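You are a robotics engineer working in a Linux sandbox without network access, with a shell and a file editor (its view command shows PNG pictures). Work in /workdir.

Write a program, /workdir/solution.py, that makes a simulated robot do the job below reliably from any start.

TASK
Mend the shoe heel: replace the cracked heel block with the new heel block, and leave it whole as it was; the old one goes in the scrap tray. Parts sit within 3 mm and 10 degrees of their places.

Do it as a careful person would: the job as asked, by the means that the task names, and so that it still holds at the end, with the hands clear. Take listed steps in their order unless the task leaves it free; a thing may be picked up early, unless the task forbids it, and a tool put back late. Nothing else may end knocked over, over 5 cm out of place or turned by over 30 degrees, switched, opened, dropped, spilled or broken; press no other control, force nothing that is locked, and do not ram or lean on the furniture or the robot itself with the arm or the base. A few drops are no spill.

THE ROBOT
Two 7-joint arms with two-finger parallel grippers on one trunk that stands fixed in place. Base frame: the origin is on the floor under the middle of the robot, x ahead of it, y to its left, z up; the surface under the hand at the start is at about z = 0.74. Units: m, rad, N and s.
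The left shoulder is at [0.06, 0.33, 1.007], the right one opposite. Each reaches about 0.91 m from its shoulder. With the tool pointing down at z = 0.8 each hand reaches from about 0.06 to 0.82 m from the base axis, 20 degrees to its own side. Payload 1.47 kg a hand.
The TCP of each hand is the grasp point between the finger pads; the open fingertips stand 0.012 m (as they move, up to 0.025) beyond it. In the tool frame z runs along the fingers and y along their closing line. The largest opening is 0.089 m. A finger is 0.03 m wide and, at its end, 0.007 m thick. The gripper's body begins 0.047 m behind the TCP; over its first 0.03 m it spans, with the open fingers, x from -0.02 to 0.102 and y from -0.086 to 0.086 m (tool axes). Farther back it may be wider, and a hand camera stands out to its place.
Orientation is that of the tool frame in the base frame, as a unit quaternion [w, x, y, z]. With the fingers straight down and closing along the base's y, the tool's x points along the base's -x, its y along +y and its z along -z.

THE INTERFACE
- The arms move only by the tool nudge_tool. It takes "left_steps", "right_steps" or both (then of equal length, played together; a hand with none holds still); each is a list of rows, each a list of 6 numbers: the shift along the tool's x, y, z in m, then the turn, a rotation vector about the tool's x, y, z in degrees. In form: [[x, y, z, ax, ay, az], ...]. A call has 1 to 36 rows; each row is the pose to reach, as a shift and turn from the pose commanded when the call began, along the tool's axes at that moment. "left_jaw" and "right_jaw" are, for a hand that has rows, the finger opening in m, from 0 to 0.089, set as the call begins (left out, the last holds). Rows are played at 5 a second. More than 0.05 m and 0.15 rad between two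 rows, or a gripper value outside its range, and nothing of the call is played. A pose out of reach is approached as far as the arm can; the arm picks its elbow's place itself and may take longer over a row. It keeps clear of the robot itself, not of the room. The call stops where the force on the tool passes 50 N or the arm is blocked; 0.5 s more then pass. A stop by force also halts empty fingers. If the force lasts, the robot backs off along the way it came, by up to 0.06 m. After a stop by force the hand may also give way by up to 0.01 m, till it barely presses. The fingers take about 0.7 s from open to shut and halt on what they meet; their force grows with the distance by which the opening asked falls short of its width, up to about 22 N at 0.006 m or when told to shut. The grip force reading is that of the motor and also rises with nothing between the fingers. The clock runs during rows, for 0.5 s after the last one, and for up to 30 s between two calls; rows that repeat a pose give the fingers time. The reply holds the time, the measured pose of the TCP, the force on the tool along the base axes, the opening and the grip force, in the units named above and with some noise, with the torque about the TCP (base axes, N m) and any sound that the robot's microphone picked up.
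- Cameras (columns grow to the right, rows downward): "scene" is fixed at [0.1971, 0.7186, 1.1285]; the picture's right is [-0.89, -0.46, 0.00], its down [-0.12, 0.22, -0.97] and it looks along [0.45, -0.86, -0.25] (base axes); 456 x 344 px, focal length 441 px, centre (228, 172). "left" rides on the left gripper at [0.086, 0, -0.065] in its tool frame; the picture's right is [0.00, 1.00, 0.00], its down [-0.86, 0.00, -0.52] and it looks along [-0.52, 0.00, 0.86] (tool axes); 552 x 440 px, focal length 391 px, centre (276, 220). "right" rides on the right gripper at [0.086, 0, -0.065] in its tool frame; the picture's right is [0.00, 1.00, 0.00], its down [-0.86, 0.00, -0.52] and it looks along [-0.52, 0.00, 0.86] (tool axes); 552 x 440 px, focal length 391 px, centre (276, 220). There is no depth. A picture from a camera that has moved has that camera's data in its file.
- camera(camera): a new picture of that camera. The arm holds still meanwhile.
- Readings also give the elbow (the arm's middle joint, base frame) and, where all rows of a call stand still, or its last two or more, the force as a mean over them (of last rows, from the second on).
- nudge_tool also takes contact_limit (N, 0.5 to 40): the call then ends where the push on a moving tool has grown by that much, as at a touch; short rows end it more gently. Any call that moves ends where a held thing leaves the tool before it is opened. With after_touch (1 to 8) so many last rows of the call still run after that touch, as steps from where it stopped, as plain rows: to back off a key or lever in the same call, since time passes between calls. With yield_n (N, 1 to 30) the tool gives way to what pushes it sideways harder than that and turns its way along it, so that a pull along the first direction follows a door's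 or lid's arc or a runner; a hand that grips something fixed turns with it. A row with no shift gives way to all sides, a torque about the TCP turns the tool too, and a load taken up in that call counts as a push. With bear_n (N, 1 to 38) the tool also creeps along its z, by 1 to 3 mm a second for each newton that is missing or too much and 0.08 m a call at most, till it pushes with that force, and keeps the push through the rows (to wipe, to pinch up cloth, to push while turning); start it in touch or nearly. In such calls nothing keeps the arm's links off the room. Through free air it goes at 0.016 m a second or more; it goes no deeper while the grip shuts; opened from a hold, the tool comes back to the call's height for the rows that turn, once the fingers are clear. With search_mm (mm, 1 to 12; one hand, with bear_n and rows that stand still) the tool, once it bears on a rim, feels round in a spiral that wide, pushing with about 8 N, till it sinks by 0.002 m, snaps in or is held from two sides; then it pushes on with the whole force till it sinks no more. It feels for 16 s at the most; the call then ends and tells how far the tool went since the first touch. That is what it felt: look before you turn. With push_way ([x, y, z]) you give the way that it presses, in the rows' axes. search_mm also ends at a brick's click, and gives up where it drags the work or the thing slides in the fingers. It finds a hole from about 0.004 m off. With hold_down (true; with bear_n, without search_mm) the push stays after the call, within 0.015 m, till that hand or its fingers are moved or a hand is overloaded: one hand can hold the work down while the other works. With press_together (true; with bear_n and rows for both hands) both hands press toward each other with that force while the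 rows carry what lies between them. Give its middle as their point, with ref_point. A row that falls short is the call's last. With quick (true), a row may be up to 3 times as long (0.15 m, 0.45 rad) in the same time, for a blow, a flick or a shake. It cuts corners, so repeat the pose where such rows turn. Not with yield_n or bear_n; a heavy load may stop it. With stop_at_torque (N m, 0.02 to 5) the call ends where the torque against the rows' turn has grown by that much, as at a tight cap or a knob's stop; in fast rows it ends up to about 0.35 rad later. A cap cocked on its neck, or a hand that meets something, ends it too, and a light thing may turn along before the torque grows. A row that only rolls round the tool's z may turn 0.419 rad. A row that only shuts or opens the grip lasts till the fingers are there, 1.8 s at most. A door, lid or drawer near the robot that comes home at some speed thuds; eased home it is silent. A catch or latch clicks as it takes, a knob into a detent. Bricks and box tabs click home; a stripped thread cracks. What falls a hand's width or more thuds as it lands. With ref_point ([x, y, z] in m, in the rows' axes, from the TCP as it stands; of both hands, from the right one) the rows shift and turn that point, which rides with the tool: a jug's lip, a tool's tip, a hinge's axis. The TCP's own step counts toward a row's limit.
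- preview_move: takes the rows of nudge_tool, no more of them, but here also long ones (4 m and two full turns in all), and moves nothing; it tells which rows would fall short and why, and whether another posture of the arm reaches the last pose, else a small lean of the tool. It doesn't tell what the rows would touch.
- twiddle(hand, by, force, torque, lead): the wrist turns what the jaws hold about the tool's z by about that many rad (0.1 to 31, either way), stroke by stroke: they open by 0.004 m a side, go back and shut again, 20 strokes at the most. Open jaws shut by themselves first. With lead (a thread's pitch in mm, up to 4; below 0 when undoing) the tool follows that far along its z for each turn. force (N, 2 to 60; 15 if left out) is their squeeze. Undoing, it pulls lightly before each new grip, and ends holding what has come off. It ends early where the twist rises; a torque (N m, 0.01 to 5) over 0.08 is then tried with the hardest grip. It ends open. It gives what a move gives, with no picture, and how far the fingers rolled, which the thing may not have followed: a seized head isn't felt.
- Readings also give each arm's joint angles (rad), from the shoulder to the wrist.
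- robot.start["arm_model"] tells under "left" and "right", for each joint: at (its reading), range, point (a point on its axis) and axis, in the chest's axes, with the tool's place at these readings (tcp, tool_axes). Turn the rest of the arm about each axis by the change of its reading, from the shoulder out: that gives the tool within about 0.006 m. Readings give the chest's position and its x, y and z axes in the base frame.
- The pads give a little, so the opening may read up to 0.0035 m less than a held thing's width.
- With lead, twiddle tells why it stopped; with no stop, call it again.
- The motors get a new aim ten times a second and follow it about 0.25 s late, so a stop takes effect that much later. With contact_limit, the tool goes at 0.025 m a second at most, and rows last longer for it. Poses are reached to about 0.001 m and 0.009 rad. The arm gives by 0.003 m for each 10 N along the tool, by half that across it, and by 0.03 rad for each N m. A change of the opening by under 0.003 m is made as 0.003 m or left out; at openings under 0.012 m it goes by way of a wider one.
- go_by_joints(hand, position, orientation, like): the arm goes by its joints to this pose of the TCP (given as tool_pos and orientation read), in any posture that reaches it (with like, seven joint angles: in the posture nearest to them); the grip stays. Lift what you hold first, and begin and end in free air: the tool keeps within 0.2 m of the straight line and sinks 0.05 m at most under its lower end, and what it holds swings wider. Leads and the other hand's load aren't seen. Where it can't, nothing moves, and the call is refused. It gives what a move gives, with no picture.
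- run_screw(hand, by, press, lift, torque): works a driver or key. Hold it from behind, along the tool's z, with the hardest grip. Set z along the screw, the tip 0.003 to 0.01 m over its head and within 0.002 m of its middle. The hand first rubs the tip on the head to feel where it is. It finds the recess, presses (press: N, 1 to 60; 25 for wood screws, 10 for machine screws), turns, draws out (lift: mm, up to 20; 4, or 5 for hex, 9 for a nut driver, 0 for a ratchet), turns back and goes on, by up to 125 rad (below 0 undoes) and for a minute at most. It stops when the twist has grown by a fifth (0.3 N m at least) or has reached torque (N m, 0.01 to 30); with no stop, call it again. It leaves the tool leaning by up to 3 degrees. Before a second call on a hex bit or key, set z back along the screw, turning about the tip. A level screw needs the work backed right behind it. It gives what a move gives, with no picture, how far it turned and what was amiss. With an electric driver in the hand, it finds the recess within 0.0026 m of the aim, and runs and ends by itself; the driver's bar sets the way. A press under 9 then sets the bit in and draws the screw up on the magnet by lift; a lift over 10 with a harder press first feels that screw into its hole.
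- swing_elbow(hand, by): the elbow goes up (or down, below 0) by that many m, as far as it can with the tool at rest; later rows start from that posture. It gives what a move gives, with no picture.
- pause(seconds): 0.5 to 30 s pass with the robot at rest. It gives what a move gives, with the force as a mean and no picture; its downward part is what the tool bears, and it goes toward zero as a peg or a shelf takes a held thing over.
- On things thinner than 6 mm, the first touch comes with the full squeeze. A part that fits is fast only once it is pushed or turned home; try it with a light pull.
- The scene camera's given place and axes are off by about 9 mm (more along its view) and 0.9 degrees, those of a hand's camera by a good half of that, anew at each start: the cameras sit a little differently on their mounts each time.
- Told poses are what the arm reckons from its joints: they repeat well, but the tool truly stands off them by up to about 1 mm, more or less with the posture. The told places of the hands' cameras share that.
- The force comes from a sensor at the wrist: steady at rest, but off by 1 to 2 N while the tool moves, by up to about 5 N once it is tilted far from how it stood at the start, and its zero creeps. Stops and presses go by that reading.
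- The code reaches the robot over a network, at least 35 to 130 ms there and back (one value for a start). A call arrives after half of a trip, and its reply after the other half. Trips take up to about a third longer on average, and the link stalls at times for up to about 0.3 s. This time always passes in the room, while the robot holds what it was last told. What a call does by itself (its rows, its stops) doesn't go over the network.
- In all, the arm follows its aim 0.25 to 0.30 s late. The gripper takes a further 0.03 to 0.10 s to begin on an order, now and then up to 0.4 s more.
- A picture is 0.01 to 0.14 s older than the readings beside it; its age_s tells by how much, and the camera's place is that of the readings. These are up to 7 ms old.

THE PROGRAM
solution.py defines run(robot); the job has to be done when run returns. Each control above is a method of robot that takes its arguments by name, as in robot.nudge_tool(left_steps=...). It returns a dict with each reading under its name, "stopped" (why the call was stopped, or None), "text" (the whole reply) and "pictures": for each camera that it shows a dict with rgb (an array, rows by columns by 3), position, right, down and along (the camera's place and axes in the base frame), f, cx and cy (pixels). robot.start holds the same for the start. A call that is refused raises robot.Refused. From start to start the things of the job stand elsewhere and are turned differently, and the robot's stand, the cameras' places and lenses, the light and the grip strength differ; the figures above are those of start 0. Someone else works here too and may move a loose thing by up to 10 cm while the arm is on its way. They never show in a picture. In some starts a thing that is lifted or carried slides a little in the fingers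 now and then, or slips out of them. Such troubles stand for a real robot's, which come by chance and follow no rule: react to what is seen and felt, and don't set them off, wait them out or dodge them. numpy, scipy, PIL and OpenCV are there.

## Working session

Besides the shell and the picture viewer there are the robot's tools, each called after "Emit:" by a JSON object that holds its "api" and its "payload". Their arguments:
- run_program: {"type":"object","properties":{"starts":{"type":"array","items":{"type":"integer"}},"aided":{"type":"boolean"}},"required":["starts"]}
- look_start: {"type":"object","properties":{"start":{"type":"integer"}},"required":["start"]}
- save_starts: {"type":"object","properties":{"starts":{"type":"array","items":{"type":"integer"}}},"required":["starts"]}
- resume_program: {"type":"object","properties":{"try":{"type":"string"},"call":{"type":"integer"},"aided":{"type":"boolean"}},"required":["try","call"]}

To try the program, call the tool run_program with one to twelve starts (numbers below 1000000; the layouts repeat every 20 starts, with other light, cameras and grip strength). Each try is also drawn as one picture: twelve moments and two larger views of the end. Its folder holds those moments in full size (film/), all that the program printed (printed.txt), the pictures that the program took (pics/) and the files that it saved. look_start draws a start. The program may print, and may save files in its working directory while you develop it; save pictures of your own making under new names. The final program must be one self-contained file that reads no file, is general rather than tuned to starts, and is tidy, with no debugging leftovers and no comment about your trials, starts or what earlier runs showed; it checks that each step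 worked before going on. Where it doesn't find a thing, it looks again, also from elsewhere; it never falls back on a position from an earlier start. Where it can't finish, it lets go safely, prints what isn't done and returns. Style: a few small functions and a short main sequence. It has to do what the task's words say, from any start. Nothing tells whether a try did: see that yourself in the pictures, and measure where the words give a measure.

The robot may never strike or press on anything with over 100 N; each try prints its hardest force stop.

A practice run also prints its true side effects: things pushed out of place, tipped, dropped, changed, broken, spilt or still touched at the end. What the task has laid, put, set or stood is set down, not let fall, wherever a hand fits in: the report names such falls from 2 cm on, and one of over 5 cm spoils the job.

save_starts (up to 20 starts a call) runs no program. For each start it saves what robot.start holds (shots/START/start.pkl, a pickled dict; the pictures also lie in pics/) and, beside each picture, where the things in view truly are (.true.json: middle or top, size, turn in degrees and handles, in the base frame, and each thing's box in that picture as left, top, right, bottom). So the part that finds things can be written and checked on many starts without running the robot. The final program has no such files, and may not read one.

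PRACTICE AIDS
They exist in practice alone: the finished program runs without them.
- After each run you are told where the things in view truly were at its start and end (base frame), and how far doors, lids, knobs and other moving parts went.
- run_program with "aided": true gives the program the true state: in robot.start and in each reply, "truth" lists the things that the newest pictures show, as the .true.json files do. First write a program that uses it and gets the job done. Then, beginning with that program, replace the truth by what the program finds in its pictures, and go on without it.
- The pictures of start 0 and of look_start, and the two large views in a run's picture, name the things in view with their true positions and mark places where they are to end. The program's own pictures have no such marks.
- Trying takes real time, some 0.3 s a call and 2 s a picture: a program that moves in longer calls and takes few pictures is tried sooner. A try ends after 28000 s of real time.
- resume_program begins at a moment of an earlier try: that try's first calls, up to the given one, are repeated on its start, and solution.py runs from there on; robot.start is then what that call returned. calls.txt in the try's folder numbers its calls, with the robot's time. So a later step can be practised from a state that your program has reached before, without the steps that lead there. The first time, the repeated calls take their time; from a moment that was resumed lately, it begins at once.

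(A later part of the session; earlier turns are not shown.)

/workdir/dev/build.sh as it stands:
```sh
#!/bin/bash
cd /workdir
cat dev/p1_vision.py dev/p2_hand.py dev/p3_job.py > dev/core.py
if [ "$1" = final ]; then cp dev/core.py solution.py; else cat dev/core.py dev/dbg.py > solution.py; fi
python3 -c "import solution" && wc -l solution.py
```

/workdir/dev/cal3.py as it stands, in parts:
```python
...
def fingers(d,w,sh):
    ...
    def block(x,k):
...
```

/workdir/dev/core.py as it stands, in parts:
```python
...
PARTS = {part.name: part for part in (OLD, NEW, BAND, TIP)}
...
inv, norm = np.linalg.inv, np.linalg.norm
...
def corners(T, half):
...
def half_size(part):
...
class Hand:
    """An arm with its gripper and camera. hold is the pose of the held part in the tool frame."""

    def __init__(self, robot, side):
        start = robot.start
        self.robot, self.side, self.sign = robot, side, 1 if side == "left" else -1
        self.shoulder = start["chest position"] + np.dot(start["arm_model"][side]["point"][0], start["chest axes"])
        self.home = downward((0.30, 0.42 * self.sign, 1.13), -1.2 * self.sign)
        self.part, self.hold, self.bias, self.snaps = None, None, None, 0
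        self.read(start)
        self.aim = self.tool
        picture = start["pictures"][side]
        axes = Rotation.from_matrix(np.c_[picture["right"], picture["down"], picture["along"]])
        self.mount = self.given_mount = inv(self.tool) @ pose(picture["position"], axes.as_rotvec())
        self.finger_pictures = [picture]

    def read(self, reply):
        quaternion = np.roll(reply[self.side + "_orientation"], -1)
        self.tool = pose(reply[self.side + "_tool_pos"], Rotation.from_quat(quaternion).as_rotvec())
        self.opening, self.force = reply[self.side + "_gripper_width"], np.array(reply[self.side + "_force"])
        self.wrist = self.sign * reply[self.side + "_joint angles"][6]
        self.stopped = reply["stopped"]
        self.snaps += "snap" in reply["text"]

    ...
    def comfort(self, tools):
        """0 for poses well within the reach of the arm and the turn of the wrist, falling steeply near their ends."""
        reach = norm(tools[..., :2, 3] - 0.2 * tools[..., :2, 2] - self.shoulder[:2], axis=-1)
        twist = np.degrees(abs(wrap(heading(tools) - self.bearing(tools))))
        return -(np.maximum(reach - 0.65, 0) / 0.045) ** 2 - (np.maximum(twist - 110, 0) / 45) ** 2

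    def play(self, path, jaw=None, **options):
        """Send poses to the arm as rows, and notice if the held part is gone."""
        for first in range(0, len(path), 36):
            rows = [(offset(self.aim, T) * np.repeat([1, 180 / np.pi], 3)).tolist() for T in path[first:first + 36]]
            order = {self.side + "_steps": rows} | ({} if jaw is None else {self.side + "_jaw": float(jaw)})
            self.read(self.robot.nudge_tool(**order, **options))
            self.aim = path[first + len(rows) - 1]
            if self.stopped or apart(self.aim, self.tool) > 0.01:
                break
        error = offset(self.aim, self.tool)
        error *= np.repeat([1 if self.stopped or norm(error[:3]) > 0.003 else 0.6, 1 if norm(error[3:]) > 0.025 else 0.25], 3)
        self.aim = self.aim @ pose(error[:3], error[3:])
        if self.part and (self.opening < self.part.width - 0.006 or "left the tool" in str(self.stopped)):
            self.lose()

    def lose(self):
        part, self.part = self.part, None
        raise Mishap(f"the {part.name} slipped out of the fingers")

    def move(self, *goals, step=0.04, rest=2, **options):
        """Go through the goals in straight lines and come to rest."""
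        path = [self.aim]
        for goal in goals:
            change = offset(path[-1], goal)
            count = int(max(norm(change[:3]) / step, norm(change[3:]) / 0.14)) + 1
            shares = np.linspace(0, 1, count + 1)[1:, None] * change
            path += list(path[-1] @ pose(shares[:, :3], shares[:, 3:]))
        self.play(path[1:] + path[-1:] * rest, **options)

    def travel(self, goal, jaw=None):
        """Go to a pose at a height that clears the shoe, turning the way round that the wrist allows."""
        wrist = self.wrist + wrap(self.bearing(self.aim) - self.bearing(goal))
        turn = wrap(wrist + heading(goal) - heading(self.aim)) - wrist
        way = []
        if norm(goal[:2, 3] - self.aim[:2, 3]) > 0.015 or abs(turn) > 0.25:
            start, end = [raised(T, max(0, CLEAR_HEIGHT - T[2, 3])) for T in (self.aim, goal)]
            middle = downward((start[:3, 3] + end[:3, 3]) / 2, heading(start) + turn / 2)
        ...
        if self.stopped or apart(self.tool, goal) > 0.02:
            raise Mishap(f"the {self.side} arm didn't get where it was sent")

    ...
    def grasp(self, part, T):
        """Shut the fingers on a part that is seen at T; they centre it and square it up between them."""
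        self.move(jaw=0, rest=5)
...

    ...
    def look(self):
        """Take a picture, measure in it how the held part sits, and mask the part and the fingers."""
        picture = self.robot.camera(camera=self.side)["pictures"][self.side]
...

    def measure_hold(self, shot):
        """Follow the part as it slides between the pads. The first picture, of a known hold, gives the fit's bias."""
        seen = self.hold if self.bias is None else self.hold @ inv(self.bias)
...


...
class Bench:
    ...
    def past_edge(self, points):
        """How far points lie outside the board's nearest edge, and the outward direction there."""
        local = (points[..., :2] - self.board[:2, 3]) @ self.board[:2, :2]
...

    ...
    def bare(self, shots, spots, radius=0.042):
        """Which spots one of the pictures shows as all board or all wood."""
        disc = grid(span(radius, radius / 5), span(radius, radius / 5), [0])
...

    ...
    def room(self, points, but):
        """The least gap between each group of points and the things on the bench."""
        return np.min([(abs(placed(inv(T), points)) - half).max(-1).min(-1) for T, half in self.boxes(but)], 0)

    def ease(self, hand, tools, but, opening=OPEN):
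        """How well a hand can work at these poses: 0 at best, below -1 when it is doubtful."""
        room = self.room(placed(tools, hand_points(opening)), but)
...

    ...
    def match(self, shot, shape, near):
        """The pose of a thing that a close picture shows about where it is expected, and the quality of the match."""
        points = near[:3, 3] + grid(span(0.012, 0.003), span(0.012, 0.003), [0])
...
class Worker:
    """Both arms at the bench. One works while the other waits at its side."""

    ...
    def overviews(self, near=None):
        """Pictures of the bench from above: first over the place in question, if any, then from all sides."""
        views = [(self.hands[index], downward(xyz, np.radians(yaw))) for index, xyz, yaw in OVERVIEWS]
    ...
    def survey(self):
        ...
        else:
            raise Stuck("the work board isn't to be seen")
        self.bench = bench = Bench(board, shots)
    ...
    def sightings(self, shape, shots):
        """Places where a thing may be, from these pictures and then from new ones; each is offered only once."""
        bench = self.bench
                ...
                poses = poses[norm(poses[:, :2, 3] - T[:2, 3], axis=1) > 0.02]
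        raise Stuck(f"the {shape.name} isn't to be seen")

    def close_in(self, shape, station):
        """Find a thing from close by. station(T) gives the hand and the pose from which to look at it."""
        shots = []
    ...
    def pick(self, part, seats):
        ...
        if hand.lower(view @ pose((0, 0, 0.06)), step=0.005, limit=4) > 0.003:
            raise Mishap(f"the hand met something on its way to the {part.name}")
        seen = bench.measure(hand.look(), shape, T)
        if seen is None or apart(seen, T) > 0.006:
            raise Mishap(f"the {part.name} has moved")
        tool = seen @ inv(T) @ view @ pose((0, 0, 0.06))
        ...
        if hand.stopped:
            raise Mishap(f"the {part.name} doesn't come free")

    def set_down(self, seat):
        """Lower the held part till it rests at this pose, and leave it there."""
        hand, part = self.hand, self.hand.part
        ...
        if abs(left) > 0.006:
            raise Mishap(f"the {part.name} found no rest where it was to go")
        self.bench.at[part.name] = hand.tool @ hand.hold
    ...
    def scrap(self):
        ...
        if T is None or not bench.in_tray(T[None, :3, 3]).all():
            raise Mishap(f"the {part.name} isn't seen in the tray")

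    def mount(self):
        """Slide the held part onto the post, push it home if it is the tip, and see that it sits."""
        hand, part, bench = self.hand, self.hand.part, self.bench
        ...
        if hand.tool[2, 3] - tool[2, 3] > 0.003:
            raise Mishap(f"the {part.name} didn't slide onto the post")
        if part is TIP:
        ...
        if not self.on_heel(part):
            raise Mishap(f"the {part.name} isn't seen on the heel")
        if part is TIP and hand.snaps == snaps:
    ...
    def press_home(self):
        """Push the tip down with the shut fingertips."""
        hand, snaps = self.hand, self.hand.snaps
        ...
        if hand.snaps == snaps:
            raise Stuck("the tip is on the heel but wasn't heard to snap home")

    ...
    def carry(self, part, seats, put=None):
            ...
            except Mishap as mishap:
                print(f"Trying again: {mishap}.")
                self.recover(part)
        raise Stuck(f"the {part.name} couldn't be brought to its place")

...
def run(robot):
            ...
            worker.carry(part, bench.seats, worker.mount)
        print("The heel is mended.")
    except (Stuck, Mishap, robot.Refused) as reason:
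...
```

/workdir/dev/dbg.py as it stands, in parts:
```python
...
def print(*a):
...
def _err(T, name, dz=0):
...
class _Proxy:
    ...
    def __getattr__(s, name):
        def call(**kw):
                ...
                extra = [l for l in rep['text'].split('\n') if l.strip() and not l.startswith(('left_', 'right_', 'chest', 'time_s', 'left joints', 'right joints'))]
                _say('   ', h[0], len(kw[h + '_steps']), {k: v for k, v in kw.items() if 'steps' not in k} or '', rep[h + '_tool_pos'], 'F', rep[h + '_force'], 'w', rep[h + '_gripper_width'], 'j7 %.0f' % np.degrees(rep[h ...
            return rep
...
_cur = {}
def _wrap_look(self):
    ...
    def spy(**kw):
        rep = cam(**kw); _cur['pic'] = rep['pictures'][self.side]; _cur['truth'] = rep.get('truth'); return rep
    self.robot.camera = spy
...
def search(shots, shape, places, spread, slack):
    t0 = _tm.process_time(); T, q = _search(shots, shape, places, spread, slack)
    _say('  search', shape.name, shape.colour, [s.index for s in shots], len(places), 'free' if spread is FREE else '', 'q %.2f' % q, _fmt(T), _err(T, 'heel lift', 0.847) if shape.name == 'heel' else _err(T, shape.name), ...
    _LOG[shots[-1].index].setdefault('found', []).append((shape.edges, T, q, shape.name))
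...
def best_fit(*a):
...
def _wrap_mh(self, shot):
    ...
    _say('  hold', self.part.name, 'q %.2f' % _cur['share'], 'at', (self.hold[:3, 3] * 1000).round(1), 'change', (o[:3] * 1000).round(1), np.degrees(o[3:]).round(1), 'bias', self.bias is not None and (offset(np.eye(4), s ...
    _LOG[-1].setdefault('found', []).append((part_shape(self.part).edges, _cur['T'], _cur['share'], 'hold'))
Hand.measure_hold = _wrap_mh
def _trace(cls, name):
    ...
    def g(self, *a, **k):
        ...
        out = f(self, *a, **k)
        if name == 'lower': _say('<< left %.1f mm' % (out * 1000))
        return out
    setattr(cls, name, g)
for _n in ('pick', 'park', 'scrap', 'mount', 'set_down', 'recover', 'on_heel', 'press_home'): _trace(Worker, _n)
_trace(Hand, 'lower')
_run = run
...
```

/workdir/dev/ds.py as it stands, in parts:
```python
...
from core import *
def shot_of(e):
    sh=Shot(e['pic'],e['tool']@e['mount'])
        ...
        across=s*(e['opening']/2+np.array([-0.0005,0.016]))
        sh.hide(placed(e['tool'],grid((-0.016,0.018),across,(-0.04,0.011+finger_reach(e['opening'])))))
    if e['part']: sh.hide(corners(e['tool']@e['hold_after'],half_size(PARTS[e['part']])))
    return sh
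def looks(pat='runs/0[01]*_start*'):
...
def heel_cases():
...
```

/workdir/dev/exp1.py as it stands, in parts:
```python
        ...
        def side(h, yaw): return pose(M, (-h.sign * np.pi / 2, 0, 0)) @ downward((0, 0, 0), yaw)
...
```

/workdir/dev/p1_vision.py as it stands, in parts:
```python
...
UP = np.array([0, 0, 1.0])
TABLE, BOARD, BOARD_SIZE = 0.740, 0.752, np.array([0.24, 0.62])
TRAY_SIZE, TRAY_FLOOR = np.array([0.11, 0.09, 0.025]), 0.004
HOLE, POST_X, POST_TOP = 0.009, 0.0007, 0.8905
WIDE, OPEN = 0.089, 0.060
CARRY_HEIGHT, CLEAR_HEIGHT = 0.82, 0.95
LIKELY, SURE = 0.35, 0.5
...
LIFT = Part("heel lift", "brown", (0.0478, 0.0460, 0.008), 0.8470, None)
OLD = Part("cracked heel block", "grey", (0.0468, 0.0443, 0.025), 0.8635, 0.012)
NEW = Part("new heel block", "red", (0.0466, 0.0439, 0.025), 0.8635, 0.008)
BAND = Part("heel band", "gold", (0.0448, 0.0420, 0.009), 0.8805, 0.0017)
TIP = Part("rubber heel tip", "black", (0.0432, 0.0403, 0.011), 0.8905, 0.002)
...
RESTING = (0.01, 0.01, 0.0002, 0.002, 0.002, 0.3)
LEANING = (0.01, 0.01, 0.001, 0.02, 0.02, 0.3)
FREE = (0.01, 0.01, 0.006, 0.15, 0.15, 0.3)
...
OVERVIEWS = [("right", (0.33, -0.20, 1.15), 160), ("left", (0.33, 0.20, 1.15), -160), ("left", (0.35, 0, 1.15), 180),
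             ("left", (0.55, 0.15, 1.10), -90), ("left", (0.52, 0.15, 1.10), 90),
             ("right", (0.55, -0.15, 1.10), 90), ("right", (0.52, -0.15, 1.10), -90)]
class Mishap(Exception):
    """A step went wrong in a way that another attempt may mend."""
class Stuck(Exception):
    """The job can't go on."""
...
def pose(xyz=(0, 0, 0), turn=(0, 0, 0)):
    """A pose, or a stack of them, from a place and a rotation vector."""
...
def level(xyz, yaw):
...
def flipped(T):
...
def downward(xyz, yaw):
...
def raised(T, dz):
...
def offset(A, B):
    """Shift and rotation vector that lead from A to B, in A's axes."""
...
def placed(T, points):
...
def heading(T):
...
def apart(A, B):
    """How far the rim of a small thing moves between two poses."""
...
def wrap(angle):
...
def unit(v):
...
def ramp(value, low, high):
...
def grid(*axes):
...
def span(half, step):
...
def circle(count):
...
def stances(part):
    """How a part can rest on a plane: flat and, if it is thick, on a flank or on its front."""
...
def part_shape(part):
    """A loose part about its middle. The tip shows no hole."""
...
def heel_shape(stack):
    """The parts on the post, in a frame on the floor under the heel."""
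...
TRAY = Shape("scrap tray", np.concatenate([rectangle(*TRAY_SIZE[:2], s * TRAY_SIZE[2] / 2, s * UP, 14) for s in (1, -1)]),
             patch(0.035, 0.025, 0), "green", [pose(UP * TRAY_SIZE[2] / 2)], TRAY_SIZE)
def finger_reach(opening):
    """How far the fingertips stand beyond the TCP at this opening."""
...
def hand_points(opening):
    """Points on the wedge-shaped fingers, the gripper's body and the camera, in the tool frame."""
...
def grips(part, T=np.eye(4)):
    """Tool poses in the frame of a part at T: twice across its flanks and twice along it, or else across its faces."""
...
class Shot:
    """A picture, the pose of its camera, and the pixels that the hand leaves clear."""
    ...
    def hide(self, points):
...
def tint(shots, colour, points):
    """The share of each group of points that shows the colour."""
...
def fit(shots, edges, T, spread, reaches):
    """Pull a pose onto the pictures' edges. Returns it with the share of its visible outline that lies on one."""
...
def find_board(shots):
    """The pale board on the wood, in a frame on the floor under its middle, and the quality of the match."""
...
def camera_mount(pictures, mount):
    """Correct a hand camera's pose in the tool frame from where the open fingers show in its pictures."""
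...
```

```bash
cd /workdir && cat > dev/p2_hand.py <<'EOF'


# ---------------------------------------------------------------- one arm

class Hand:
    """An arm with its gripper and camera. hold is the pose of the held part in the tool frame."""

    def __init__(self, robot, side):
        start, picture = robot.start, robot.start["pictures"][side]
        self.robot, self.side, self.sign = robot, side, 1 if side == "left" else -1
        self.shoulder = start["chest position"] + np.dot(start["arm_model"][side]["point"][0], start["chest axes"])
        self.home = downward((0.30, 0.42 * self.sign, 1.13), -1.2 * self.sign)
        self.part, self.hold, self.bias, self.snaps = None, None, None, 0
        self.read(start)
        axes = Rotation.from_matrix(np.c_[picture["right"], picture["down"], picture["along"]])
        self.mount = self.given_mount = inv(self.tool) @ pose(picture["position"], axes.as_rotvec())
        self.aim, self.finger_pictures = self.tool, [picture]

    def read(self, reply):
        quaternion = np.roll(reply[self.side + "_orientation"], -1)
        self.tool = pose(reply[self.side + "_tool_pos"], Rotation.from_quat(quaternion).as_rotvec())
        self.opening, self.stopped = reply[self.side + "_gripper_width"], reply["stopped"]
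        self.wrist = self.sign * reply[self.side + "_joint angles"][6]
        self.snaps += "snap" in reply["text"]

    def bearing(self, T):
        return np.arctan2(T[..., 1, 3] - self.shoulder[1], T[..., 0, 3] - self.shoulder[0])

    def comfort(self, tools):
        """0 for poses well within the reach of the arm and the turn of the wrist, falling steeply near their ends."""
        reach = norm(tools[..., :2, 3] - 0.2 * tools[..., :2, 2] - self.shoulder[:2], axis=-1)
        twist = np.degrees(abs(wrap(heading(tools) - self.bearing(tools))))
        return -(np.maximum(reach - 0.65, 0) / 0.045) ** 2 - (np.maximum(twist - 110, 0) / 45) ** 2

    def held_corners(self):
        return placed(self.hold, grid(*[(-0.5, 0.5)] * 3) * self.part.size)

    def outline(self):
        return np.r_[hand_points(self.opening), self.held_corners()] if self.part else hand_points(OPEN)

    def play(self, path, jaw=None, **options):
        """Send poses to the arm as rows, and notice if the held part is gone."""
        if jaw is not None:
            options[self.side + "_jaw"] = float(jaw)
        for batch in np.split(np.array(path), range(36, len(path), 36)):
            options[self.side + "_steps"] = [(offset(self.aim, T) * np.repeat([1, 180 / np.pi], 3)).tolist() for T in batch]
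            self.read(self.robot.nudge_tool(**options))
            self.aim = batch[-1]
            if self.stopped or apart(self.aim, self.tool) > 0.01:
                break
        # The robot takes the pose reached as the commanded one: wholly when it is far off, else in part.
        shift, turn = np.split(offset(self.aim, self.tool), 2)
        self.aim = self.aim @ pose(shift * (1 if self.stopped or norm(shift) > 0.003 else 0.6),
                                   turn * (1 if norm(turn) > 0.025 else 0.25))
        if self.part and ("left the tool" in str(self.stopped) or self.opening < self.width(self.part, self.hold) - 0.006):
            part, self.part = self.part, None
            raise Mishap(f"the {part.name} slipped out of the fingers")

    def move(self, *goals, step=0.04, rest=2, **options):
        """Go through the goals in straight lines and come to rest."""
        path = [self.aim]
        for goal in goals:
            change = offset(path[-1], goal)
            count = int(max(norm(change[:3]) / step, norm(change[3:]) / 0.14)) + 1
            path += list(path[-1] @ pose(*np.hsplit(np.linspace(0, change, count + 1)[1:], 2)))
        self.play(path[1:] + path[-1:] * rest, **options)

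    def way(self, goal):
        """Upright poses along the straight line to a goal, turning the way round that the wrist allows."""
        wrist = self.wrist + wrap(self.bearing(self.aim) - self.bearing(goal))
        turn = wrap(wrist + heading(goal) - heading(self.aim)) - wrist
        count = int(max(norm(goal[:2, 3] - self.aim[:2, 3]) / 0.032, abs(turn) / 0.135)) + 2
        return downward(np.linspace(self.aim[:3, 3], goal[:3, 3], count), heading(self.aim) + np.linspace(0, turn, count))

    def travel(self, *goals, jaw=None):
        self.move(*goals, jaw=jaw)
        if not self.stopped and apart(self.tool, goals[-1]) > 0.003:
            self.move(raised(goals[-1], max(0, self.tool[2, 3] - goals[-1][2, 3])), goals[-1])
        if self.stopped or apart(self.tool, goals[-1]) > 0.02:
            raise Mishap(f"the {self.side} arm didn't get where it was sent")

    def feel(self, goal, beyond=0.0, step=0.005, limit=4):
        """Go gently to the goal, or a little below it, or till a touch. Returns the height left over."""
        self.move(raised(goal, -beyond), step=step, rest=1, contact_limit=limit)
        return self.tool[2, 3] - goal[2, 3]

    def back_off(self, distance, step=0.02):
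        self.move(self.aim @ pose(-UP * distance), step=step)

    @staticmethod
    def width(part, hold):
        return part.size[abs(hold[1, :3]).argmax()]

    def grasp(self, part, T):
        """Shut the fingers on a part that is seen at T; they centre it and square it up between them."""
        self.move(jaw=0, rest=5)
        hold = inv(self.tool) @ T
        if not -0.003 < self.opening - self.width(part, hold) < 0.0025:
            raise Mishap(f"the fingers didn't close on the {part.name} as they should")
        across = hold[:3, :3] @ np.round(hold[1, :3])
        self.part, self.bias = part, None
        self.hold = pose(hold[:3, 3] * (1, 0, 1), np.cross(across, (0, 1, 0))) @ pose(-hold[:3, 3]) @ hold

    def let_go(self):
        self.part = None
        self.move(jaw=min(self.opening + 0.007, WIDE), rest=4)
        self.back_off(0.05)

    def look(self):
        """Take a picture, measure in it how the held part sits, and mask the part and the fingers."""
        picture = self.robot.camera(camera=self.side)["pictures"][self.side]
        if self.opening > WIDE - 0.001 and len(self.finger_pictures) < 4:
            self.finger_pictures.append(picture)
            self.mount = camera_mount(self.finger_pictures, self.given_mount)
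        shot = Shot(picture, self.mount)
        for s in (1, -1):
            across = s * (self.opening / 2 + np.array([-0.0005, 0.016]))
            shot.hide(grid((-0.016, 0.018), across, (-0.04, finger_reach(self.opening) - 0.001)))
        if self.part:
            self.measure_hold(shot)
            shot.hide(self.held_corners())
        shot.camera = self.tool @ self.mount
        return shot

    def measure_hold(self, shot):
        """Follow the part as it slides between the pads. The first picture, of a known hold, gives the fit's bias."""
        seen = self.hold if self.bias is None else self.hold @ inv(self.bias)
        for swing in (0, 0.5):
            slides = grid(span(0.01, 0.002), [0], span(0.006, 0.002), [0], span(swing, 0.1), [0])
            poses = pose(seen[:3, 3] + slides[:, :3], slides[:, 3:]) @ pose(-seen[:3, 3]) @ seen
            spread = (0.005, 0.001, 0.003, 0.01, 0.02 + swing / 5, 0.01)
            T, share = best_fit([shot], part_shape(self.part).edges, poses, spread, 0.0012, 3)
            if share > 0.45:
                if self.bias is None:
                    self.bias = inv(T) @ self.hold if apart(T, self.hold) < 0.004 else np.eye(4)
                self.hold = T @ self.bias
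                return
EOF
cat > dev/p3_job.py <<'EOF'


# ---------------------------------------------------------------- what stands where

class Bench:
    """The last seen pose and the size of each thing, by name, and the parts that are on the heel's post."""

    def __init__(self, board, shots):
        self.board, self.at, self.stack = board, {}, [LIFT, OLD, BAND, TIP]
        self.ground = placed(board, grid(span(0.27, 0.006) - 0.06, span(0.6, 0.006), [0]))
        spots = placed(board, grid(span(0.18, 0.015) - 0.12, span(0.46, 0.02), [0]))
        spots[:, 2] = self.surface(spots)
        self.spots = spots[self.bare(shots, spots)]

    def past_edge(self, points):
        """How far points lie outside the board's nearest edge, and the outward direction there."""
        local = placed(inv(self.board), points)[..., :2]
        past = abs(local) - BOARD_SIZE / 2
        return past.max(-1), (np.sign(local) * np.eye(2)[past.argmax(-1)]) @ self.board[:3, :2].T

    def surface(self, points):
        return np.where(self.past_edge(points)[0] < 0, BOARD, TABLE)

    def over_tray(self, points, margin=0.0):
        return (abs(placed(inv(self.at[TRAY.name]), points))[..., :2] < TRAY_SIZE[:2] / 2 + margin).all(-1)

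    def bare(self, shots, spots, radius=0.042):
        """Which spots one of the pictures shows as all board or all wood."""
        disc = grid(span(radius, radius / 5), span(radius, radius / 5), [0])
        discs = spots[:, None] + disc[norm(disc, axis=1) < 1.01 * radius]
        pale, wood = [np.max([tint([shot], colour, discs) for shot in shots], 0) for colour in ("pale", "wood")]
        return (abs(self.past_edge(spots)[0]) > radius) & (np.where(spots[:, 2] > TABLE, pale, wood) > 0.96)

    def planes(self, shape, points):
        """Planes on which a thing can rest over these points: the board, the table, across the edge, in the tray."""
        floor = points * (1, 1, 0)
        if shape.size is None:
            return pose(floor + UP * BOARD)
        radius, (past, outward) = shape.size[0] / 2, self.past_edge(floor)
        tilt = np.arctan((BOARD - TABLE) / (radius + np.maximum(past, 0)))[:, None]
        across = pose(floor + UP * (TABLE + radius * np.sin(tilt)), np.cross(UP, outward) * tilt)
        planes = [pose(floor + UP * BOARD)[past < 0.006], pose(floor + UP * TABLE)[past > radius - 0.008],
                  across[(past > -0.004) & (past < radius + 0.012)]]
        if TRAY.name in self.at and shape is not TRAY:
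            planes.append(pose(floor + UP * self.tray_floor()[2, 3])[self.over_tray(floor)])
        return np.concatenate(planes)

    def tray_floor(self):
        return self.at[TRAY.name] @ pose(UP * (TRAY_FLOOR - TRAY_SIZE[2] / 2))

    def boxes(self, but):
        """Boxes round everything except one thing, each as a pose and a size. The first is for the leaflet."""
        boxes = [(self.board @ pose((0.26, 0.15, 0.87)), (0.22, 0.54, 0.27))]
        boxes += [(self.at[part.name], part.size) for part in (OLD, NEW, BAND, TIP) if part.name in self.at.keys() - {but}]
        if "heel" in self.at:
            shoe = [((0.01, 0, 0.80), (0.084, 0.1, 0.09)), ((0.125, 0, 0.824), (0.146, 0.096, 0.144))]
            shoe += [((0, 0, 0.87), (0.05, 0.05, 0.052))] * (but != "heel")
            boxes += [(self.at["heel"] @ pose(middle), size) for middle, size in shoe]
        if TRAY.name in self.at and but != TRAY.name:
            for out in np.r_[np.eye(3)[:2], -np.eye(3)[:2]]:
                boxes.append((self.at[TRAY.name] @ pose(out * (TRAY_SIZE - 0.003) / 2), np.where(out, 0.003, TRAY_SIZE)))
        return boxes

    def room(self, points, but=None):
        """The least gap between each group of points and the things on the bench."""
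        return np.min([(abs(placed(inv(T), points)) - np.divide(size, 2)).max(-1).min(-1) for T, size in self.boxes(but)], 0)

    def ease(self, hand, tools, but=None, opening=OPEN):
        """How well a hand can work at these poses: 0 at best, below -1 when it is doubtful."""
        return hand.comfort(tools) + np.minimum(self.room(placed(tools, hand_points(opening)), but) / 0.02 - 1, 0)

    def headroom(self, hand, tools):
        """How much each pose has to be raised for the hand and what it holds to keep well clear of everything."""
        rises = np.arange(0, 0.14, 0.01)
        poses = pose(np.outer(rises, UP)) @ tools[..., None, :, :]
        close = (self.room(placed(poses, hand.outline())) < 0.015) & (poses[..., 2, 3] < CLEAR_HEIGHT)
        return np.where(close, rises + 0.01, 0).max(-1)

    def low_way(self, hand, way):
        """Lower and bend a way, so that a held part stays close over the table and goes round the tray and the shoe."""
        line = way[-1, :3, 3] - way[0, :3, 3]
        bows = np.outer(span(0.3, 0.075), np.sin(np.linspace(0, np.pi, len(way))))
        ways = pose(bows[..., None] * np.cross(UP, line)) @ way
        ways[..., 2, 3] = max(CARRY_HEIGHT, way[:, 2, 3].min())
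        ways[..., 2, 3] += maximum_filter1d(self.headroom(hand, ways), 3)
        places = ways[..., :3, 3]
        risks = self.over_tray(places, 0.03) + self.near_front(places) + 0.5 * abs(bows) - 0.5 * hand.comfort(ways)
        return ways[(places[..., 2] + 0.1 * risks).mean(1).argmin()]

    def near_front(self, points):
        """1 where the table's front edge may be, 0 over the board."""
        return ramp(placed(inv(self.board), points)[..., 0], -0.07, -0.15)

    def seats(self, part):
        """The poses in which a part may end up: the cracked block in the tray, the others on the post."""
        if part is not OLD:
            return self.at["heel"] @ pose([UP * part.seat])
        x, y, yaw = grid(span(0.012, 0.003), span(0.009, 0.003), circle(4)).T
        return self.tray_floor() @ level(np.c_[x, y, 0 * x + part.size[2] / 2], yaw)

    def match(self, shot, shape, near):
        """The pose of a thing that a close picture shows about where it is expected, and the quality of the match."""
        points, spin = near[:3, 3] + grid(span(0.012, 0.003), span(0.012, 0.003), [0]), level((0, 0, 0), heading(near))
        T, quality = search([shot], shape, self.planes(shape, points) @ spin, RESTING, 0.002)
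        if T is not None and T[2, 2] < 0.995:
            T, _ = fit([shot], shape.edges, T, LEANING, (4, 3, 2.5, 2.5))
        if shape.size is not None and quality < 0.6:
            leans = pose(turn=[(0, 0, 0)] + [(0.35 * np.cos(a), 0.35 * np.sin(a), 0) for a in circle(6)])
            planes = [pose(points[::2] + UP * dz)[:, None] @ leans @ inv(shape.stances[0]) for dz in span(0.012, 0.006)]
            loose = search([shot], shape, np.reshape(planes, (-1, 4, 4)), FREE, 0.002)
            T, quality = loose if loose[1] > quality + 0.15 else (T, quality)
        return T, quality

    def measure(self, shot, shape, near):
        """Note and return the pose of a thing if the picture shows it; less proof will do where it was expected."""
        T, quality = self.match(shot, shape, near)
        if quality > SURE or quality > LIKELY and apart(T, near) < 0.003:
            self.at[shape.name] = T
            return T


# ---------------------------------------------------------------- both arms at work

class Worker:
    """Both arms at the bench. One works while the other waits at its side."""

    def __init__(self, robot):
        self.hands = [Hand(robot, "left"), Hand(robot, "right")]
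        self.hand, self.bench, self.dropped = self.hands[0], None, set()

    def go(self, hand, tool, jaw=None):
        """Bring a hand to a pose, or as low over it as a brisk move may safely come."""
        for other in self.hands:
            if other is not hand and tool is not hand.home and apart(other.tool, other.home) > 0.03:
                self.go(other, other.home)
        self.hand = hand
        tool = raised(tool, self.bench.headroom(hand, tool)) if self.bench else tool
        way = hand.way(tool)
        if len(way) < 3 and norm(tool[:2, 3] - hand.aim[:2, 3]) < 0.015:
            way = []
        elif hand.part:
            way = self.bench.low_way(hand, way)
        else:
            way[:, 2, 3] = np.maximum(way[:, 2, 3], CLEAR_HEIGHT)
        hand.travel(*way, tool, jaw=None if hand.part else jaw)

    # ------------------------------------------------------------ looking

    def overviews(self, near=None):
        """Pictures of the bench from above: first over the place in question, if any, then from all sides."""
        views = [(hand, downward(xyz, np.radians(yaw))) for side, xyz, yaw in OVERVIEWS for hand in self.hands
                 if hand.side == side and (hand.part or not self.hand.part)]
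        if near is not None:
            views.sort(key=lambda view: norm(view[1][:2, 3] - near[:2, 3]))
            out = near[:2, 3] - self.hand.shoulder[:2]
            above = self.hand.shoulder[:2] + unit(out) * min(norm(out), 0.6)
            views.insert(0, (self.hand, downward((*above, 1.03), heading(self.hand.aim))))
        for hand, view in views:
            self.go(hand, view, WIDE)
            yield hand.look()

    def survey(self):
        """Find the board, the heel, the tray and the new block."""
        shots = []
        for shot in self.overviews():
            shots.append(shot)
            board, quality = find_board(shots) if len(shots) > 2 else (None, 0)
            if quality > 0.45:
                break
        else:
            raise Stuck("the work board isn't to be seen")
        self.bench = bench = Bench(board, shots)
        for shape in (heel_shape(bench.stack), TRAY, part_shape(NEW)):
            bench.at[shape.name] = next(self.sightings(shape, shots))

    def sightings(self, shape, shots):
        """Places where a thing may be, from these pictures and then from new ones; each is offered only once."""
        bench = self.bench
        planes = bench.planes(shape, bench.ground)
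        planes = planes[bench.room(placed(planes, [UP * 0.005]), shape.name) > -0.03]
        for group in chain([shots], ([shot] for shot in self.overviews(bench.at.get(shape.name)))):
            T, quality = search(group, shape, planes, RESTING, 0.004)
            if quality > LIKELY:
                yield T
                planes = planes[norm(planes[:, :2, 3] - T[:2, 3], axis=1) > 0.02]
        raise Stuck(f"the {shape.name} isn't to be seen")

    def close_in(self, shape, station):
        """Find a thing from close by. station(T) gives the hand and the pose from which to look at it."""
        shots = []
        for T in chain([self.bench.at[shape.name]], self.sightings(shape, shots)):
            for _ in range(3):
                self.bench.at[shape.name] = T
                hand, view = station(T)
                self.go(hand, view, OPEN)
                shots[:] = [hand.look()]
                T = self.bench.measure(shots[0], shape, T)
                if T is None:
                    break
                if station(T)[0] is hand and apart(station(T)[1], view) < 0.012:
                    break
            if T is not None:
                return T

    def on_heel(self, part):
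        """Look whether the part is the topmost on the post, and note it."""
        bench, hand, heel = self.bench, self.hand, self.bench.at["heel"]
        self.go(hand, downward(heel[:3, 3] + UP * (part.seat + 0.08), heading(hand.aim)), OPEN)
        shot, below = hand.look(), [other for other in bench.stack if other is not part]
        without, with_it = [bench.match(shot, heel_shape(stack), heel)[1] for stack in (below, below + [part])]
        if with_it > max(without, LIKELY):
            bench.stack = below + [part]
            bench.at.pop(part.name, None)
        else:
            bench.stack, bench.at[part.name] = below, heel @ pose(UP * part.seat)
        return part in bench.stack

    # ------------------------------------------------------------ taking

    def options(self, part, tools, but=None):
        """How well each hand serves with each of the four grips: at these tool poses, and at the part's seat."""
        seats = self.bench.seats(part)[:, None] @ grips(part)
        here = np.stack([self.bench.ease(hand, tools, but) for hand in self.hands], -2) - (0, 0.05, 0.5, 0.5)
        return here, np.array([self.bench.ease(hand, seats, "heel").max(0) for hand in self.hands])

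    def best_grip(self, part, T, but):
        """The hand that is to take a part at T, and its pose, with the fingertips off the bench."""
        tools = T @ grips(part, T)
        here, there = self.options(part, tools, but)
        at_hand = np.array([apart(hand.tool @ pose(UP * 0.03), tools) < 0.036 for hand in self.hands])
        scores = here + 0.5 * np.maximum(there, -1.2) + 0.12 * at_hand + [[0.05], [0]]
        index, grip = np.unravel_index(scores.argmax(), scores.shape)
        tips = placed(tools[grip], np.r_[hand_points(OPEN), hand_points(part.size[1])])
        return self.hands[index], raised(tools[grip], max(0, (self.bench.surface(tips) + 0.001 - tips[:, 2]).max()))

    def pick(self, part):
        """Take a part off the heel or up from the bench. The cracked block is left if it lies in the tray."""
        bench, on_heel = self.bench, part in self.bench.stack
        shape, inner = (heel_shape(bench.stack), pose(UP * part.seat)) if on_heel else (part_shape(part), np.eye(4))

        def station(T):
            hand, tool = self.best_grip(part, T @ inner, shape.name)
            return hand, tool @ pose(-UP * 0.06)

        T = self.close_in(shape, station)
        if part is OLD and not on_heel and bench.over_tray(T[None, :3, 3], -0.012).all():
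            return
        hand, view = station(T)
        tool = view @ pose(UP * 0.06)
        self.go(hand, view, OPEN)
        if hand.feel(tool) > 0.003:
            raise Mishap(f"the hand met something on its way to the {part.name}")
        seen = bench.measure(hand.look(), shape, T)
        if seen is None or apart(seen, T) > 0.006:
            raise Mishap(f"the {part.name} has moved")
        if apart(hand.tool, seen @ inv(T) @ tool) > 0.0012:
            hand.feel(seen @ inv(T) @ tool)
        hand.grasp(part, seen @ inner)
        hand.look()
        bench.at.pop(part.name, None)
        bench.stack = [other for other in bench.stack if other is not part]
        hand.back_off(0.055 if on_heel else 0.03, step=0.008)
        if hand.stopped:
            raise Mishap(f"the {part.name} doesn't come free")

    def turn_over(self):
        """Pass the held part to the other hand, which takes it by the face that the first one has free."""
        giver, part = self.hand, self.hand.part
        taker = self.hands[giver is self.hands[0]]
        ready = {giver: downward((0.45, 0.05 * giver.sign, 1.15), 0),
                 taker: downward((0.45, 0.22 * taker.sign, 1.15), taker.sign * np.pi / 2)}
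        self.go(giver, ready[giver])
        lean = -giver.sign * np.pi / 2 * round(abs(giver.hold[2, 2]))
        giver.travel(ready[giver] @ pose(turn=(lean, 0, 0)))
        giver.look()
        T = giver.tool @ giver.hold
        T = T if T[1, 2] * taker.sign > 0 else flipped(T)
        tool = min(T @ grips(part), key=lambda tool: tool[2, 0])
        try:
            taker.travel(*taker.way(ready[taker]), tool @ pose(-UP * 0.05), jaw=OPEN)
            taker.feel(tool)
            taker.grasp(part, T)
            self.hand = taker
            giver.let_go()
        finally:
            if not taker.part:
                taker.let_go()
            for hand in (taker, giver):
                hand.travel(hand.aim @ pose(-UP * 0.05), ready[hand] @ pose((0, -0.05 * hand.sign, 0)))
        taker.look()

    # ------------------------------------------------------------ putting

    def set_down(self, seat):
        """Lower the held part till it rests at this pose, and leave it there."""
        hand, part = self.hand, self.hand.part
        self.go(hand, raised(seat @ inv(hand.hold), 0.05))
        hand.look()
        tool = seat @ inv(hand.hold)
        left = hand.feel(raised(tool, 0.006)) + 0.006
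        if not hand.stopped:
            left = hand.feel(tool, beyond=0.008, step=0.002, limit=3)
        if abs(left) > 0.006:
            raise Mishap(f"the {part.name} found no rest where it was to go")
        self.bench.at[part.name] = hand.tool @ hand.hold
        hand.let_go()

    def park(self):
        """Lay the held part on a bare spot from which a hand can take it on to its seat."""
        hand, part, bench = self.hand, self.hand.part, self.bench
        spots, now = bench.spots[norm(bench.spots[:, :2] - hand.shoulder[:2], axis=1) < 0.7], hand.tool @ hand.hold
        if not len(spots):
            raise Stuck(f"there is no bare spot for the {part.name}")
        poses = level(spots[:, None] + UP * part.size[2] / 2, heading(bench.seats(part)[0]) + circle(8)).reshape(-1, 4, 4)
        here, there = self.options(part, poses[:, None] @ grips(part))
        scores = bench.ease(hand, poses @ inv(hand.hold)) + (here + there).max((1, 2))
        scores += 4 * np.minimum(bench.room(poses[:, None, :3, 3]), 0.1) - 0.6 * bench.near_front(poses[:, :3, 3])
        scores -= 0.5 * apart(poses, now) + 0.03 * abs(wrap(heading(poses) - heading(now)))
        seat = poses[scores.argmax()]
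        try:
            self.set_down(seat)
        except Mishap:
            bench.spots = bench.spots[norm(bench.spots - seat[:3, 3], axis=1) > 0.05 * bool(hand.part)]
            raise

    def scrap(self):
        """Set the held block down in the tray, and see that it lies there."""
        hand, part, bench = self.hand, self.hand.part, self.bench

        def best_seat():
            seats, now = bench.seats(part), hand.tool @ hand.hold
            scores = bench.ease(hand, seats @ inv(hand.hold), opening=part.size[1] + 0.008)
            scores -= 3 * norm(seats[:, :2, 3] - bench.at[TRAY.name][:2, 3], axis=1)
            return seats[np.argmax(scores - 0.04 * abs(wrap(heading(seats) - heading(now))))]

        def station(tray):
            return hand, downward(tray[:3, 3] + UP * 0.17, heading(best_seat() @ inv(hand.hold))) @ pose((-0.02, 0, 0))

        self.close_in(TRAY, station)
        self.set_down(best_seat())
        T = bench.measure(hand.look(), part_shape(part), bench.at[part.name])
        self.close_in(TRAY, station)
        if T is None or not bench.over_tray(T[None, :3, 3], -0.012).all():
            raise Mishap(f"the {part.name} isn't seen in the tray")

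    def mount(self):
        """Slide the held part onto the post, push it home if it is the tip, and see that it sits."""
        hand, part, snaps = self.hand, self.hand.part, self.hand.snaps
        above = POST_TOP - part.seat + part.size[2] / 2

        def seated(heel):
            return heel @ pose(UP * part.seat) @ inv(hand.hold)

        tool = seated(self.close_in(heel_shape(self.bench.stack),
                                    lambda heel: (hand, raised(seated(heel), above + 0.035) @ pose((-0.03, 0, 0)))))
        hand.move(raised(tool, above + 0.012), step=0.02)
        hand.move(raised(tool, above + 0.005), step=0.004)
        if hand.feel(tool, beyond=0.002, step=0.002, limit=7) > 0.003:
            hand.move(rest=3, bear_n=8, search_mm=3)
        if hand.tool[2, 3] - tool[2, 3] > 0.003:
            if part is TIP and part in self.dropped:
                hand.back_off(0.05)
                self.turn_over()
            raise Mishap(f"the {part.name} didn't slide onto the post")
        if part is TIP:
            hand.move(rest=12, bear_n=20)
        hand.let_go()
        if not self.on_heel(part):
            raise Mishap(f"the {part.name} isn't seen on the heel")
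        if part is TIP and hand.snaps == snaps:
            self.press_home()

    def press_home(self):
        """Push the tip down with the shut fingertips."""
        hand, snaps = self.hand, self.hand.snaps
        top = TIP.seat + TIP.size[2] / 2 + finger_reach(0.01)
        tool = downward(placed(self.bench.at["heel"], [(POST_X, 0, top)])[0], heading(hand.aim))
        hand.move(raised(tool, 0.015), jaw=0.01, rest=4)
        hand.feel(tool, beyond=0.002, step=0.003)
        hand.move(rest=15, bear_n=32)
        hand.back_off(0.05)
        if hand.snaps == snaps:
            raise Stuck("the tip is on the heel but wasn't heard to snap home")

    # ------------------------------------------------------------ whole steps

    def carry(self, part, put=None):
        """Take a part and park it, or put it at its seat: by way of the bench if the first grip doesn't get there."""
        for _ in range(10):
            try:
                if not self.hand.part:
                    self.pick(part)
                if not self.hand.part:
                    return
                if self.hand.hold[2, 2] > -0.5:
                    self.turn_over()
                tools = self.bench.seats(part) @ inv(self.hand.hold)
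                if put and self.bench.ease(self.hand, tools, "heel", part.size[1] + 0.008).max() > -1.2:
                    return put()
                self.park()
                if not put:
                    return
            except Mishap as mishap:
                print(f"Trying again: {mishap}.")
                self.recover(part)
        raise Stuck(f"the {part.name} couldn't be brought to its place")

    def recover(self, part):
        """Get the hand clear after a mishap, and work out where to look for the part."""
        hand, bench = self.hand, self.bench
        if hand.part:
            return hand.back_off(0.05)
        below = hand.tool[:3, 3] * (1, 1, 0)
        if part.name not in bench.at and part not in bench.stack:
            bench.at[part.name] = level(below + UP * (bench.surface(below[None])[0] + part.size[2] / 2), heading(hand.tool))
            self.dropped.add(part)
        hand.let_go()
        if norm(below - bench.at["heel"][:3, 3]) < 0.05:
            self.on_heel(part)

    def withdraw(self, *errors):
        """Set down whatever is still held, and bring both hands clear."""
        for _ in range(3):
            with suppress(*errors):
                if self.hand.part:
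                    self.park()
        for hand in sorted(self.hands, key=lambda hand: hand is not self.hand):
            with suppress(*errors):
                self.go(hand, hand.home)


def run(robot):
    worker, errors = Worker(robot), (Stuck, Mishap, robot.Refused)
    steps = [("taking off the tip", TIP, None), ("taking off the band", BAND, None),
             ("scrapping the cracked block", OLD, worker.scrap), ("fitting the new block", NEW, worker.mount),
             ("putting back the band", BAND, worker.mount), ("pressing on the tip", TIP, worker.mount)]
    try:
        worker.survey()
        while steps:
            worker.carry(*steps[0][1:])
            steps.pop(0)
        print("The heel is mended.")
    except errors as reason:
        print(f"Stopped: {reason}. Not done: {', '.join(step[0] for step in steps)}.")
    worker.withdraw(*errors)
EOF
python3 - <<'EOF'
p='/workdir/dev/dbg.py'
s=open(p).read()
s=s.replace("_LOG[-1].setdefault('found', []).append((part_shape(self.part).edges, _cur['T'],","_LOG[-1].setdefault('found', []).append((part_shape(self.part).edges, self.tool @ _cur['T'],")
s=s.replace("if name == 'lower'","if name == 'feel'").replace("_trace(Hand, 'lower')","_trace(Hand, 'feel')").replace("'press_home'):","'press_home', 'turn_over'):")
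s=s.replace("_err(T, 'heel lift', 0.847)","_err(T, 'heel lift', 0.847)")
open(p,'w').write(s)
p='/workdir/dev/ds.py'
s=open(p).read()
s=s.replace("0.011+finger_reach(e['opening'])","finger_reach(e['opening'])-0.001").replace("sh.hide(corners(e['tool']@e['hold_after'],half_size(PARTS[e['part']])))","sh.hide(placed(e['tool']@e['hold_after'],grid(*[(-.5,.5)]*3)*PARTS[e['part']].size))")
s=s.replace("def shot_of","PARTS={p.name:p for p in (OLD,NEW,BAND,TIP)}\ndef shot_of")
open(p,'w').write(s)
EOF
dev/build.sh
```

```text
1029 solution.py
```

```bash
cd /workdir && python3 - <<'EOF'
p='/workdir/dev/p3_job.py'
s=open(p).read()
old=s[s.index("        ready = {giver: downward((0.45, 0.05"):s.index("        giver.look()\n")]
new='''        ready = {giver: downward((0.45, 0.2 * giver.sign, 1.15), 0),
                 taker: downward((0.45, 0.2 * taker.sign, 1.15), taker.sign * np.pi / 2)}
        self.go(giver, ready[giver])
        giver.travel(flipped(pose((0.45, 0, 1.15), (-giver.sign * np.pi / 2 * round(abs(giver.hold[2, 2])), 0, 0))))
'''
s=s.replace(old,new).replace("ready[hand] @ pose((0, -0.05 * hand.sign, 0)))","ready[hand])")
open(p,'w').write(s)
EOF
dev/build.sh; cat >> dev/ds.py <<'EOF'
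import json
_B={}
def bench_of(d,tr):
    n=int(d.split('start')[1])%20
    if n not in _B:
        t=[t for f in glob.glob(f'shots/{n}/**/*.true.json',recursive=True) for t in (lambda j:j if isinstance(j,list) else j.get('things',j.get('truth')))(json.load(open(f))) if t['name']=='heel work board' and 'centre' in t]
        _B[n]=t[0] if t else None
    t=tr.get('heel work board') or _B[n]
    if t is None: return None
    b=Bench.__new__(Bench); b.board=level((*t['centre'][:2],0),np.radians(t['yaw']+90)); b.at={}
    t=tr.get('scrap tray')
    if t: b.at[TRAY.name]=level((*t['centre'][:2],0.7645),np.radians(t['yaw']))
    return b
EOF
cat > dev/t10.py <<'EOF'
from ds import *
from collections import defaultdict
rng=np.random.default_rng(0); R=defaultdict(list); seen=set()
for d,i,e,stack,T0 in heel_cases():
    key=(d,stack[-1].name,round(e['tool'][2,3],2),bool(e['part']))
    if key in seen or d[:3]<'008': continue
    seen.add(key)
    b=Bench.__new__(Bench); b.at={}
    near=T0@level((*rng.normal(0,0.0012,2),0),rng.normal(0,0.02))
    T,q=b.match(shot_of(e),heel_shape(stack),near)
    err=apart(T,T0)*1000 if T is not None else 99
    R[stack[-1].name].append((q,err))
    if q<0.55 or err>3: print(d,i,stack[-1].name,'q %.2f err %.1f'%(q,err))
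for k,v in R.items(): v=np.array(v); print(k,len(v),np.percentile(v[:,0],[0,10,50]).round(2),np.percentile(v[:,1],[50,90,100]).round(1))
EOF
cat > dev/t11.py <<'EOF'
from ds import *
from collections import defaultdict
rng=np.random.default_rng(0); R=defaultdict(list); seen=set()
for d,i,e,tr in looks():
    if d[:3]<'008' or e['tool'][2,3]>0.9 or e['part']: continue
    for name in {f[3] for f in e.get('found',[])}&set(PARTS)&set(tr):
        t=tr[name]; b=bench_of(d,tr); part=PARTS[name]
        if b is None or norm(np.array(t['centre'])-e['tool'][:3,3])>0.1: continue
        key=(d,name,round(e['tool'][2,3],2))
        if key in seen: continue
        seen.add(key)
        T0=level(t['centre'],np.radians(t['yaw'])); near=T0@level((*rng.normal(0,0.002,2),0),rng.normal(0,0.03)); sh=shot_of(e)
        shape=part_shape(part); T,q=b.match(sh,shape,near)
        qs=b.match(sh,shape._replace(stances=shape.stances[1:]),near)[1] if len(shape.stances)>1 else 0
        err=norm(T[:3,3]-t['centre'])*1000 if T is not None else 99; tilt=np.degrees(np.arccos(T[2,2])) if T is not None else 0
        R[name].append((q,err,qs))
        if q<0.6 or err>2 or qs>q-0.15 or t.get('tilt'): print(d,i,name,'q %.2f side %.2f err %.1f yaw %.1f tilt %.0f/%s'%(q,qs,err,np.degrees(wrap(heading(T)-heading(T0))) if T is not None else 0,tilt,t.get('tilt')))
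for k,v in R.items(): v=np.array(v); print(k,len(v),np.percentile(v[:,0],[0,10,50]).round(2),np.percentile(v[:,1],[50,90,100]).round(1),v[:,2].max().round(2))
EOF
python3 dev/t10.py & python3 dev/t11.py > /tmp/t11.txt 2>&1; wait; cat /tmp/t11.txt
```

```text
1028 solution.py
009_start2 12 cracked heel block q 0.50 err 0.5
009_start8 4 rubber heel tip q 0.54 err 0.7
011_start0 4 rubber heel tip q 0.53 err 0.7
011_start0 12 cracked heel block q 0.51 err 0.8
011_start1 19 heel lift q 0.49 err 1.2
011_start1 21 heel lift q 0.36 err 38.9
011_start10 4 rubber heel tip q 0.32 err 35.5
011_start12 29 heel band q 0.63 err 35.7
011_start4 12 cracked heel block q 0.48 err 0.4
011_start7 16 cracked heel block q 0.54 err 0.6
011_start9 29 heel lift q 0.47 err 34.2
012_start0 4 rubber heel tip q 0.54 err 1.0
rubber heel tip 34 [0.32 0.56 0.73] [ 0.7  1.2 35.5]
heel band 45 [0.56 0.6  0.68] [ 1.1  2.  35.7]
cracked heel block 30 [0.48 0.54 0.62] [0.8 1.5 1.6]
heel lift 20 [0.36 0.49 0.67] [ 1.3  5.7 38.9]
new heel block 26 [0.61 0.62 0.73] [1.2 2.  2.9]
008_start11 16 cracked heel block q 0.84 side 0.85 err 0.6 yaw 0.1 tilt 11/12
008_start11 17 new heel block q 0.86 side 0.47 err 1.8 yaw 0.1 tilt 21/22
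008_start11 20 new heel block q 0.67 side 0.41 err 1.5 yaw 0.9 tilt 22/22
008_start11 39 rubber heel tip q 0.53 side 0.00 err 1.1 yaw -0.1 tilt 0/0
008_start2 15 cracked heel block q 0.78 side 0.77 err 1.0 yaw 0.3 tilt 0/0
008_start2 16 new heel block q 0.80 side 0.75 err 0.5 yaw -0.1 tilt 0/0
008_start2 18 new heel block q 0.78 side 0.73 err 0.7 yaw 0.0 tilt 0/0
009_start11 15 cracked heel block q 0.92 side 0.92 err 0.7 yaw 0.9 tilt 11/12
009_start11 16 new heel block q 0.85 side 0.50 err 1.6 yaw -0.4 tilt 22/22
009_start11 17 new heel block q 0.66 side 0.39 err 1.3 yaw 0.3 tilt 22/22
009_start11 31 rubber heel tip q 0.56 side 0.00 err 0.6 yaw -0.3 tilt 0/0
009_start17 15 cracked heel block q 0.88 side 0.90 err 1.1 yaw -0.0 tilt 0/0
009_start17 17 new heel block q 0.62 side 0.48 err 0.8 yaw 0.3 tilt 0/0
009_start17 28 rubber heel tip q 0.49 side 0.00 err 0.4 yaw 0.3 tilt 0/0
009_start2 15 cracked heel block q 0.82 side 0.83 err 0.9 yaw 0.3 tilt 0/0
009_start2 16 new heel block q 0.78 side 0.75 err 0.5 yaw -0.5 tilt 0/0
009_start2 17 new heel block q 0.78 side 0.71 err 0.6 yaw 0.1 tilt 0/0
009_start2 35 rubber heel tip q 0.54 side 0.00 err 1.0 yaw 1.6 tilt 0/0
009_start8 15 cracked heel block q 0.82 side 0.85 err 0.7 yaw -0.3 tilt 0/0
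009_start8 16 new heel block q 0.82 side 0.78 err 0.7 yaw -0.8 tilt 0/0
009_start8 17 new heel block q 0.81 side 0.72 err 1.4 yaw -1.0 tilt 0/0
011_start0 15 cracked heel block q 0.72 side 0.73 err 0.7 yaw -0.2 tilt 0/0
011_start0 18 new heel block q 0.79 side 0.78 err 0.7 yaw -0.4 tilt 0/0
011_start1 15 cracked heel block q 0.73 side 0.75 err 0.9 yaw 0.7 tilt 0/0
011_start1 16 new heel block q 0.73 side 0.56 err 1.1 yaw 1.3 tilt 23/25
011_start1 17 new heel block q 0.85 side 0.38 err 0.4 yaw 0.7 tilt 24/25
011_start12 15 cracked heel block q 0.75 side 0.78 err 1.3 yaw 0.1 tilt 0/0
011_start12 16 new heel block q 0.83 side 0.46 err 2.2 yaw -0.1 tilt 14/14
011_start12 17 new heel block q 0.77 side 0.42 err 2.2 yaw -0.2 tilt 14/14
011_start3 15 cracked heel block q 0.74 side 0.76 err 0.5 yaw -0.0 tilt 0/0
011_start4 15 cracked heel block q 0.72 side 0.74 err 0.5 yaw 0.6 tilt 0/0
011_start5 15 cracked heel block q 0.73 side 0.76 err 1.5 yaw 0.2 tilt 0/0
011_start5 16 new heel block q 0.89 side 0.81 err 0.9 yaw 0.0 tilt 21/22
011_start5 17 new heel block q 0.76 side 0.74 err 0.3 yaw 0.0 tilt 22/22
011_start6 15 cracked heel block q 0.75 side 0.77 err 1.1 yaw -0.3 tilt 0/0
011_start6 16 new heel block q 0.84 side 0.49 err 1.1 yaw 0.4 tilt 17/18
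011_start6 17 new heel block q 0.76 side 0.38 err 0.7 yaw 0.5 tilt 18/18
011_start7 19 cracked heel block q 0.82 side 0.83 err 0.6 yaw 0.2 tilt 0/0
011_start9 25 cracked heel block q 0.73 side 0.76 err 0.9 yaw 0.4 tilt 0/0
011_start9 26 new heel block q 0.69 side 0.41 err 1.4 yaw -1.0 tilt 17/16
011_start9 27 new heel block q 0.80 side 0.54 err 1.5 yaw -0.2 tilt 16/16
011_start9 38 new heel block q 0.89 side 0.80 err 1.0 yaw -0.1 tilt 20/160
011_start9 39 new heel block q 0.88 side 0.79 err 0.8 yaw -0.6 tilt 20/160
011_start9 40 new heel block q 0.83 side 0.74 err 1.1 yaw -1.0 tilt 20/160
012_start0 24 new heel block q 0.84 side 0.83 err 0.8 yaw -0.5 tilt 0/0
012_start0 25 new heel block q 0.81 side 0.76 err 0.8 yaw -0.4 tilt 0/0
cracked heel block 15 [0.72 0.72 0.75] [0.9 1.2 1.5] 0.92
new heel block 42 [0.62 0.71 0.8 ] [0.9 1.5 2.2] 0.83
heel band 27 [0.78 0.82 0.87] [0.8 1.5 1.7] 0.0
rubber heel tip 28 [0.49 0.55 0.69] [0.7 1.2 1.5] 0.0
```

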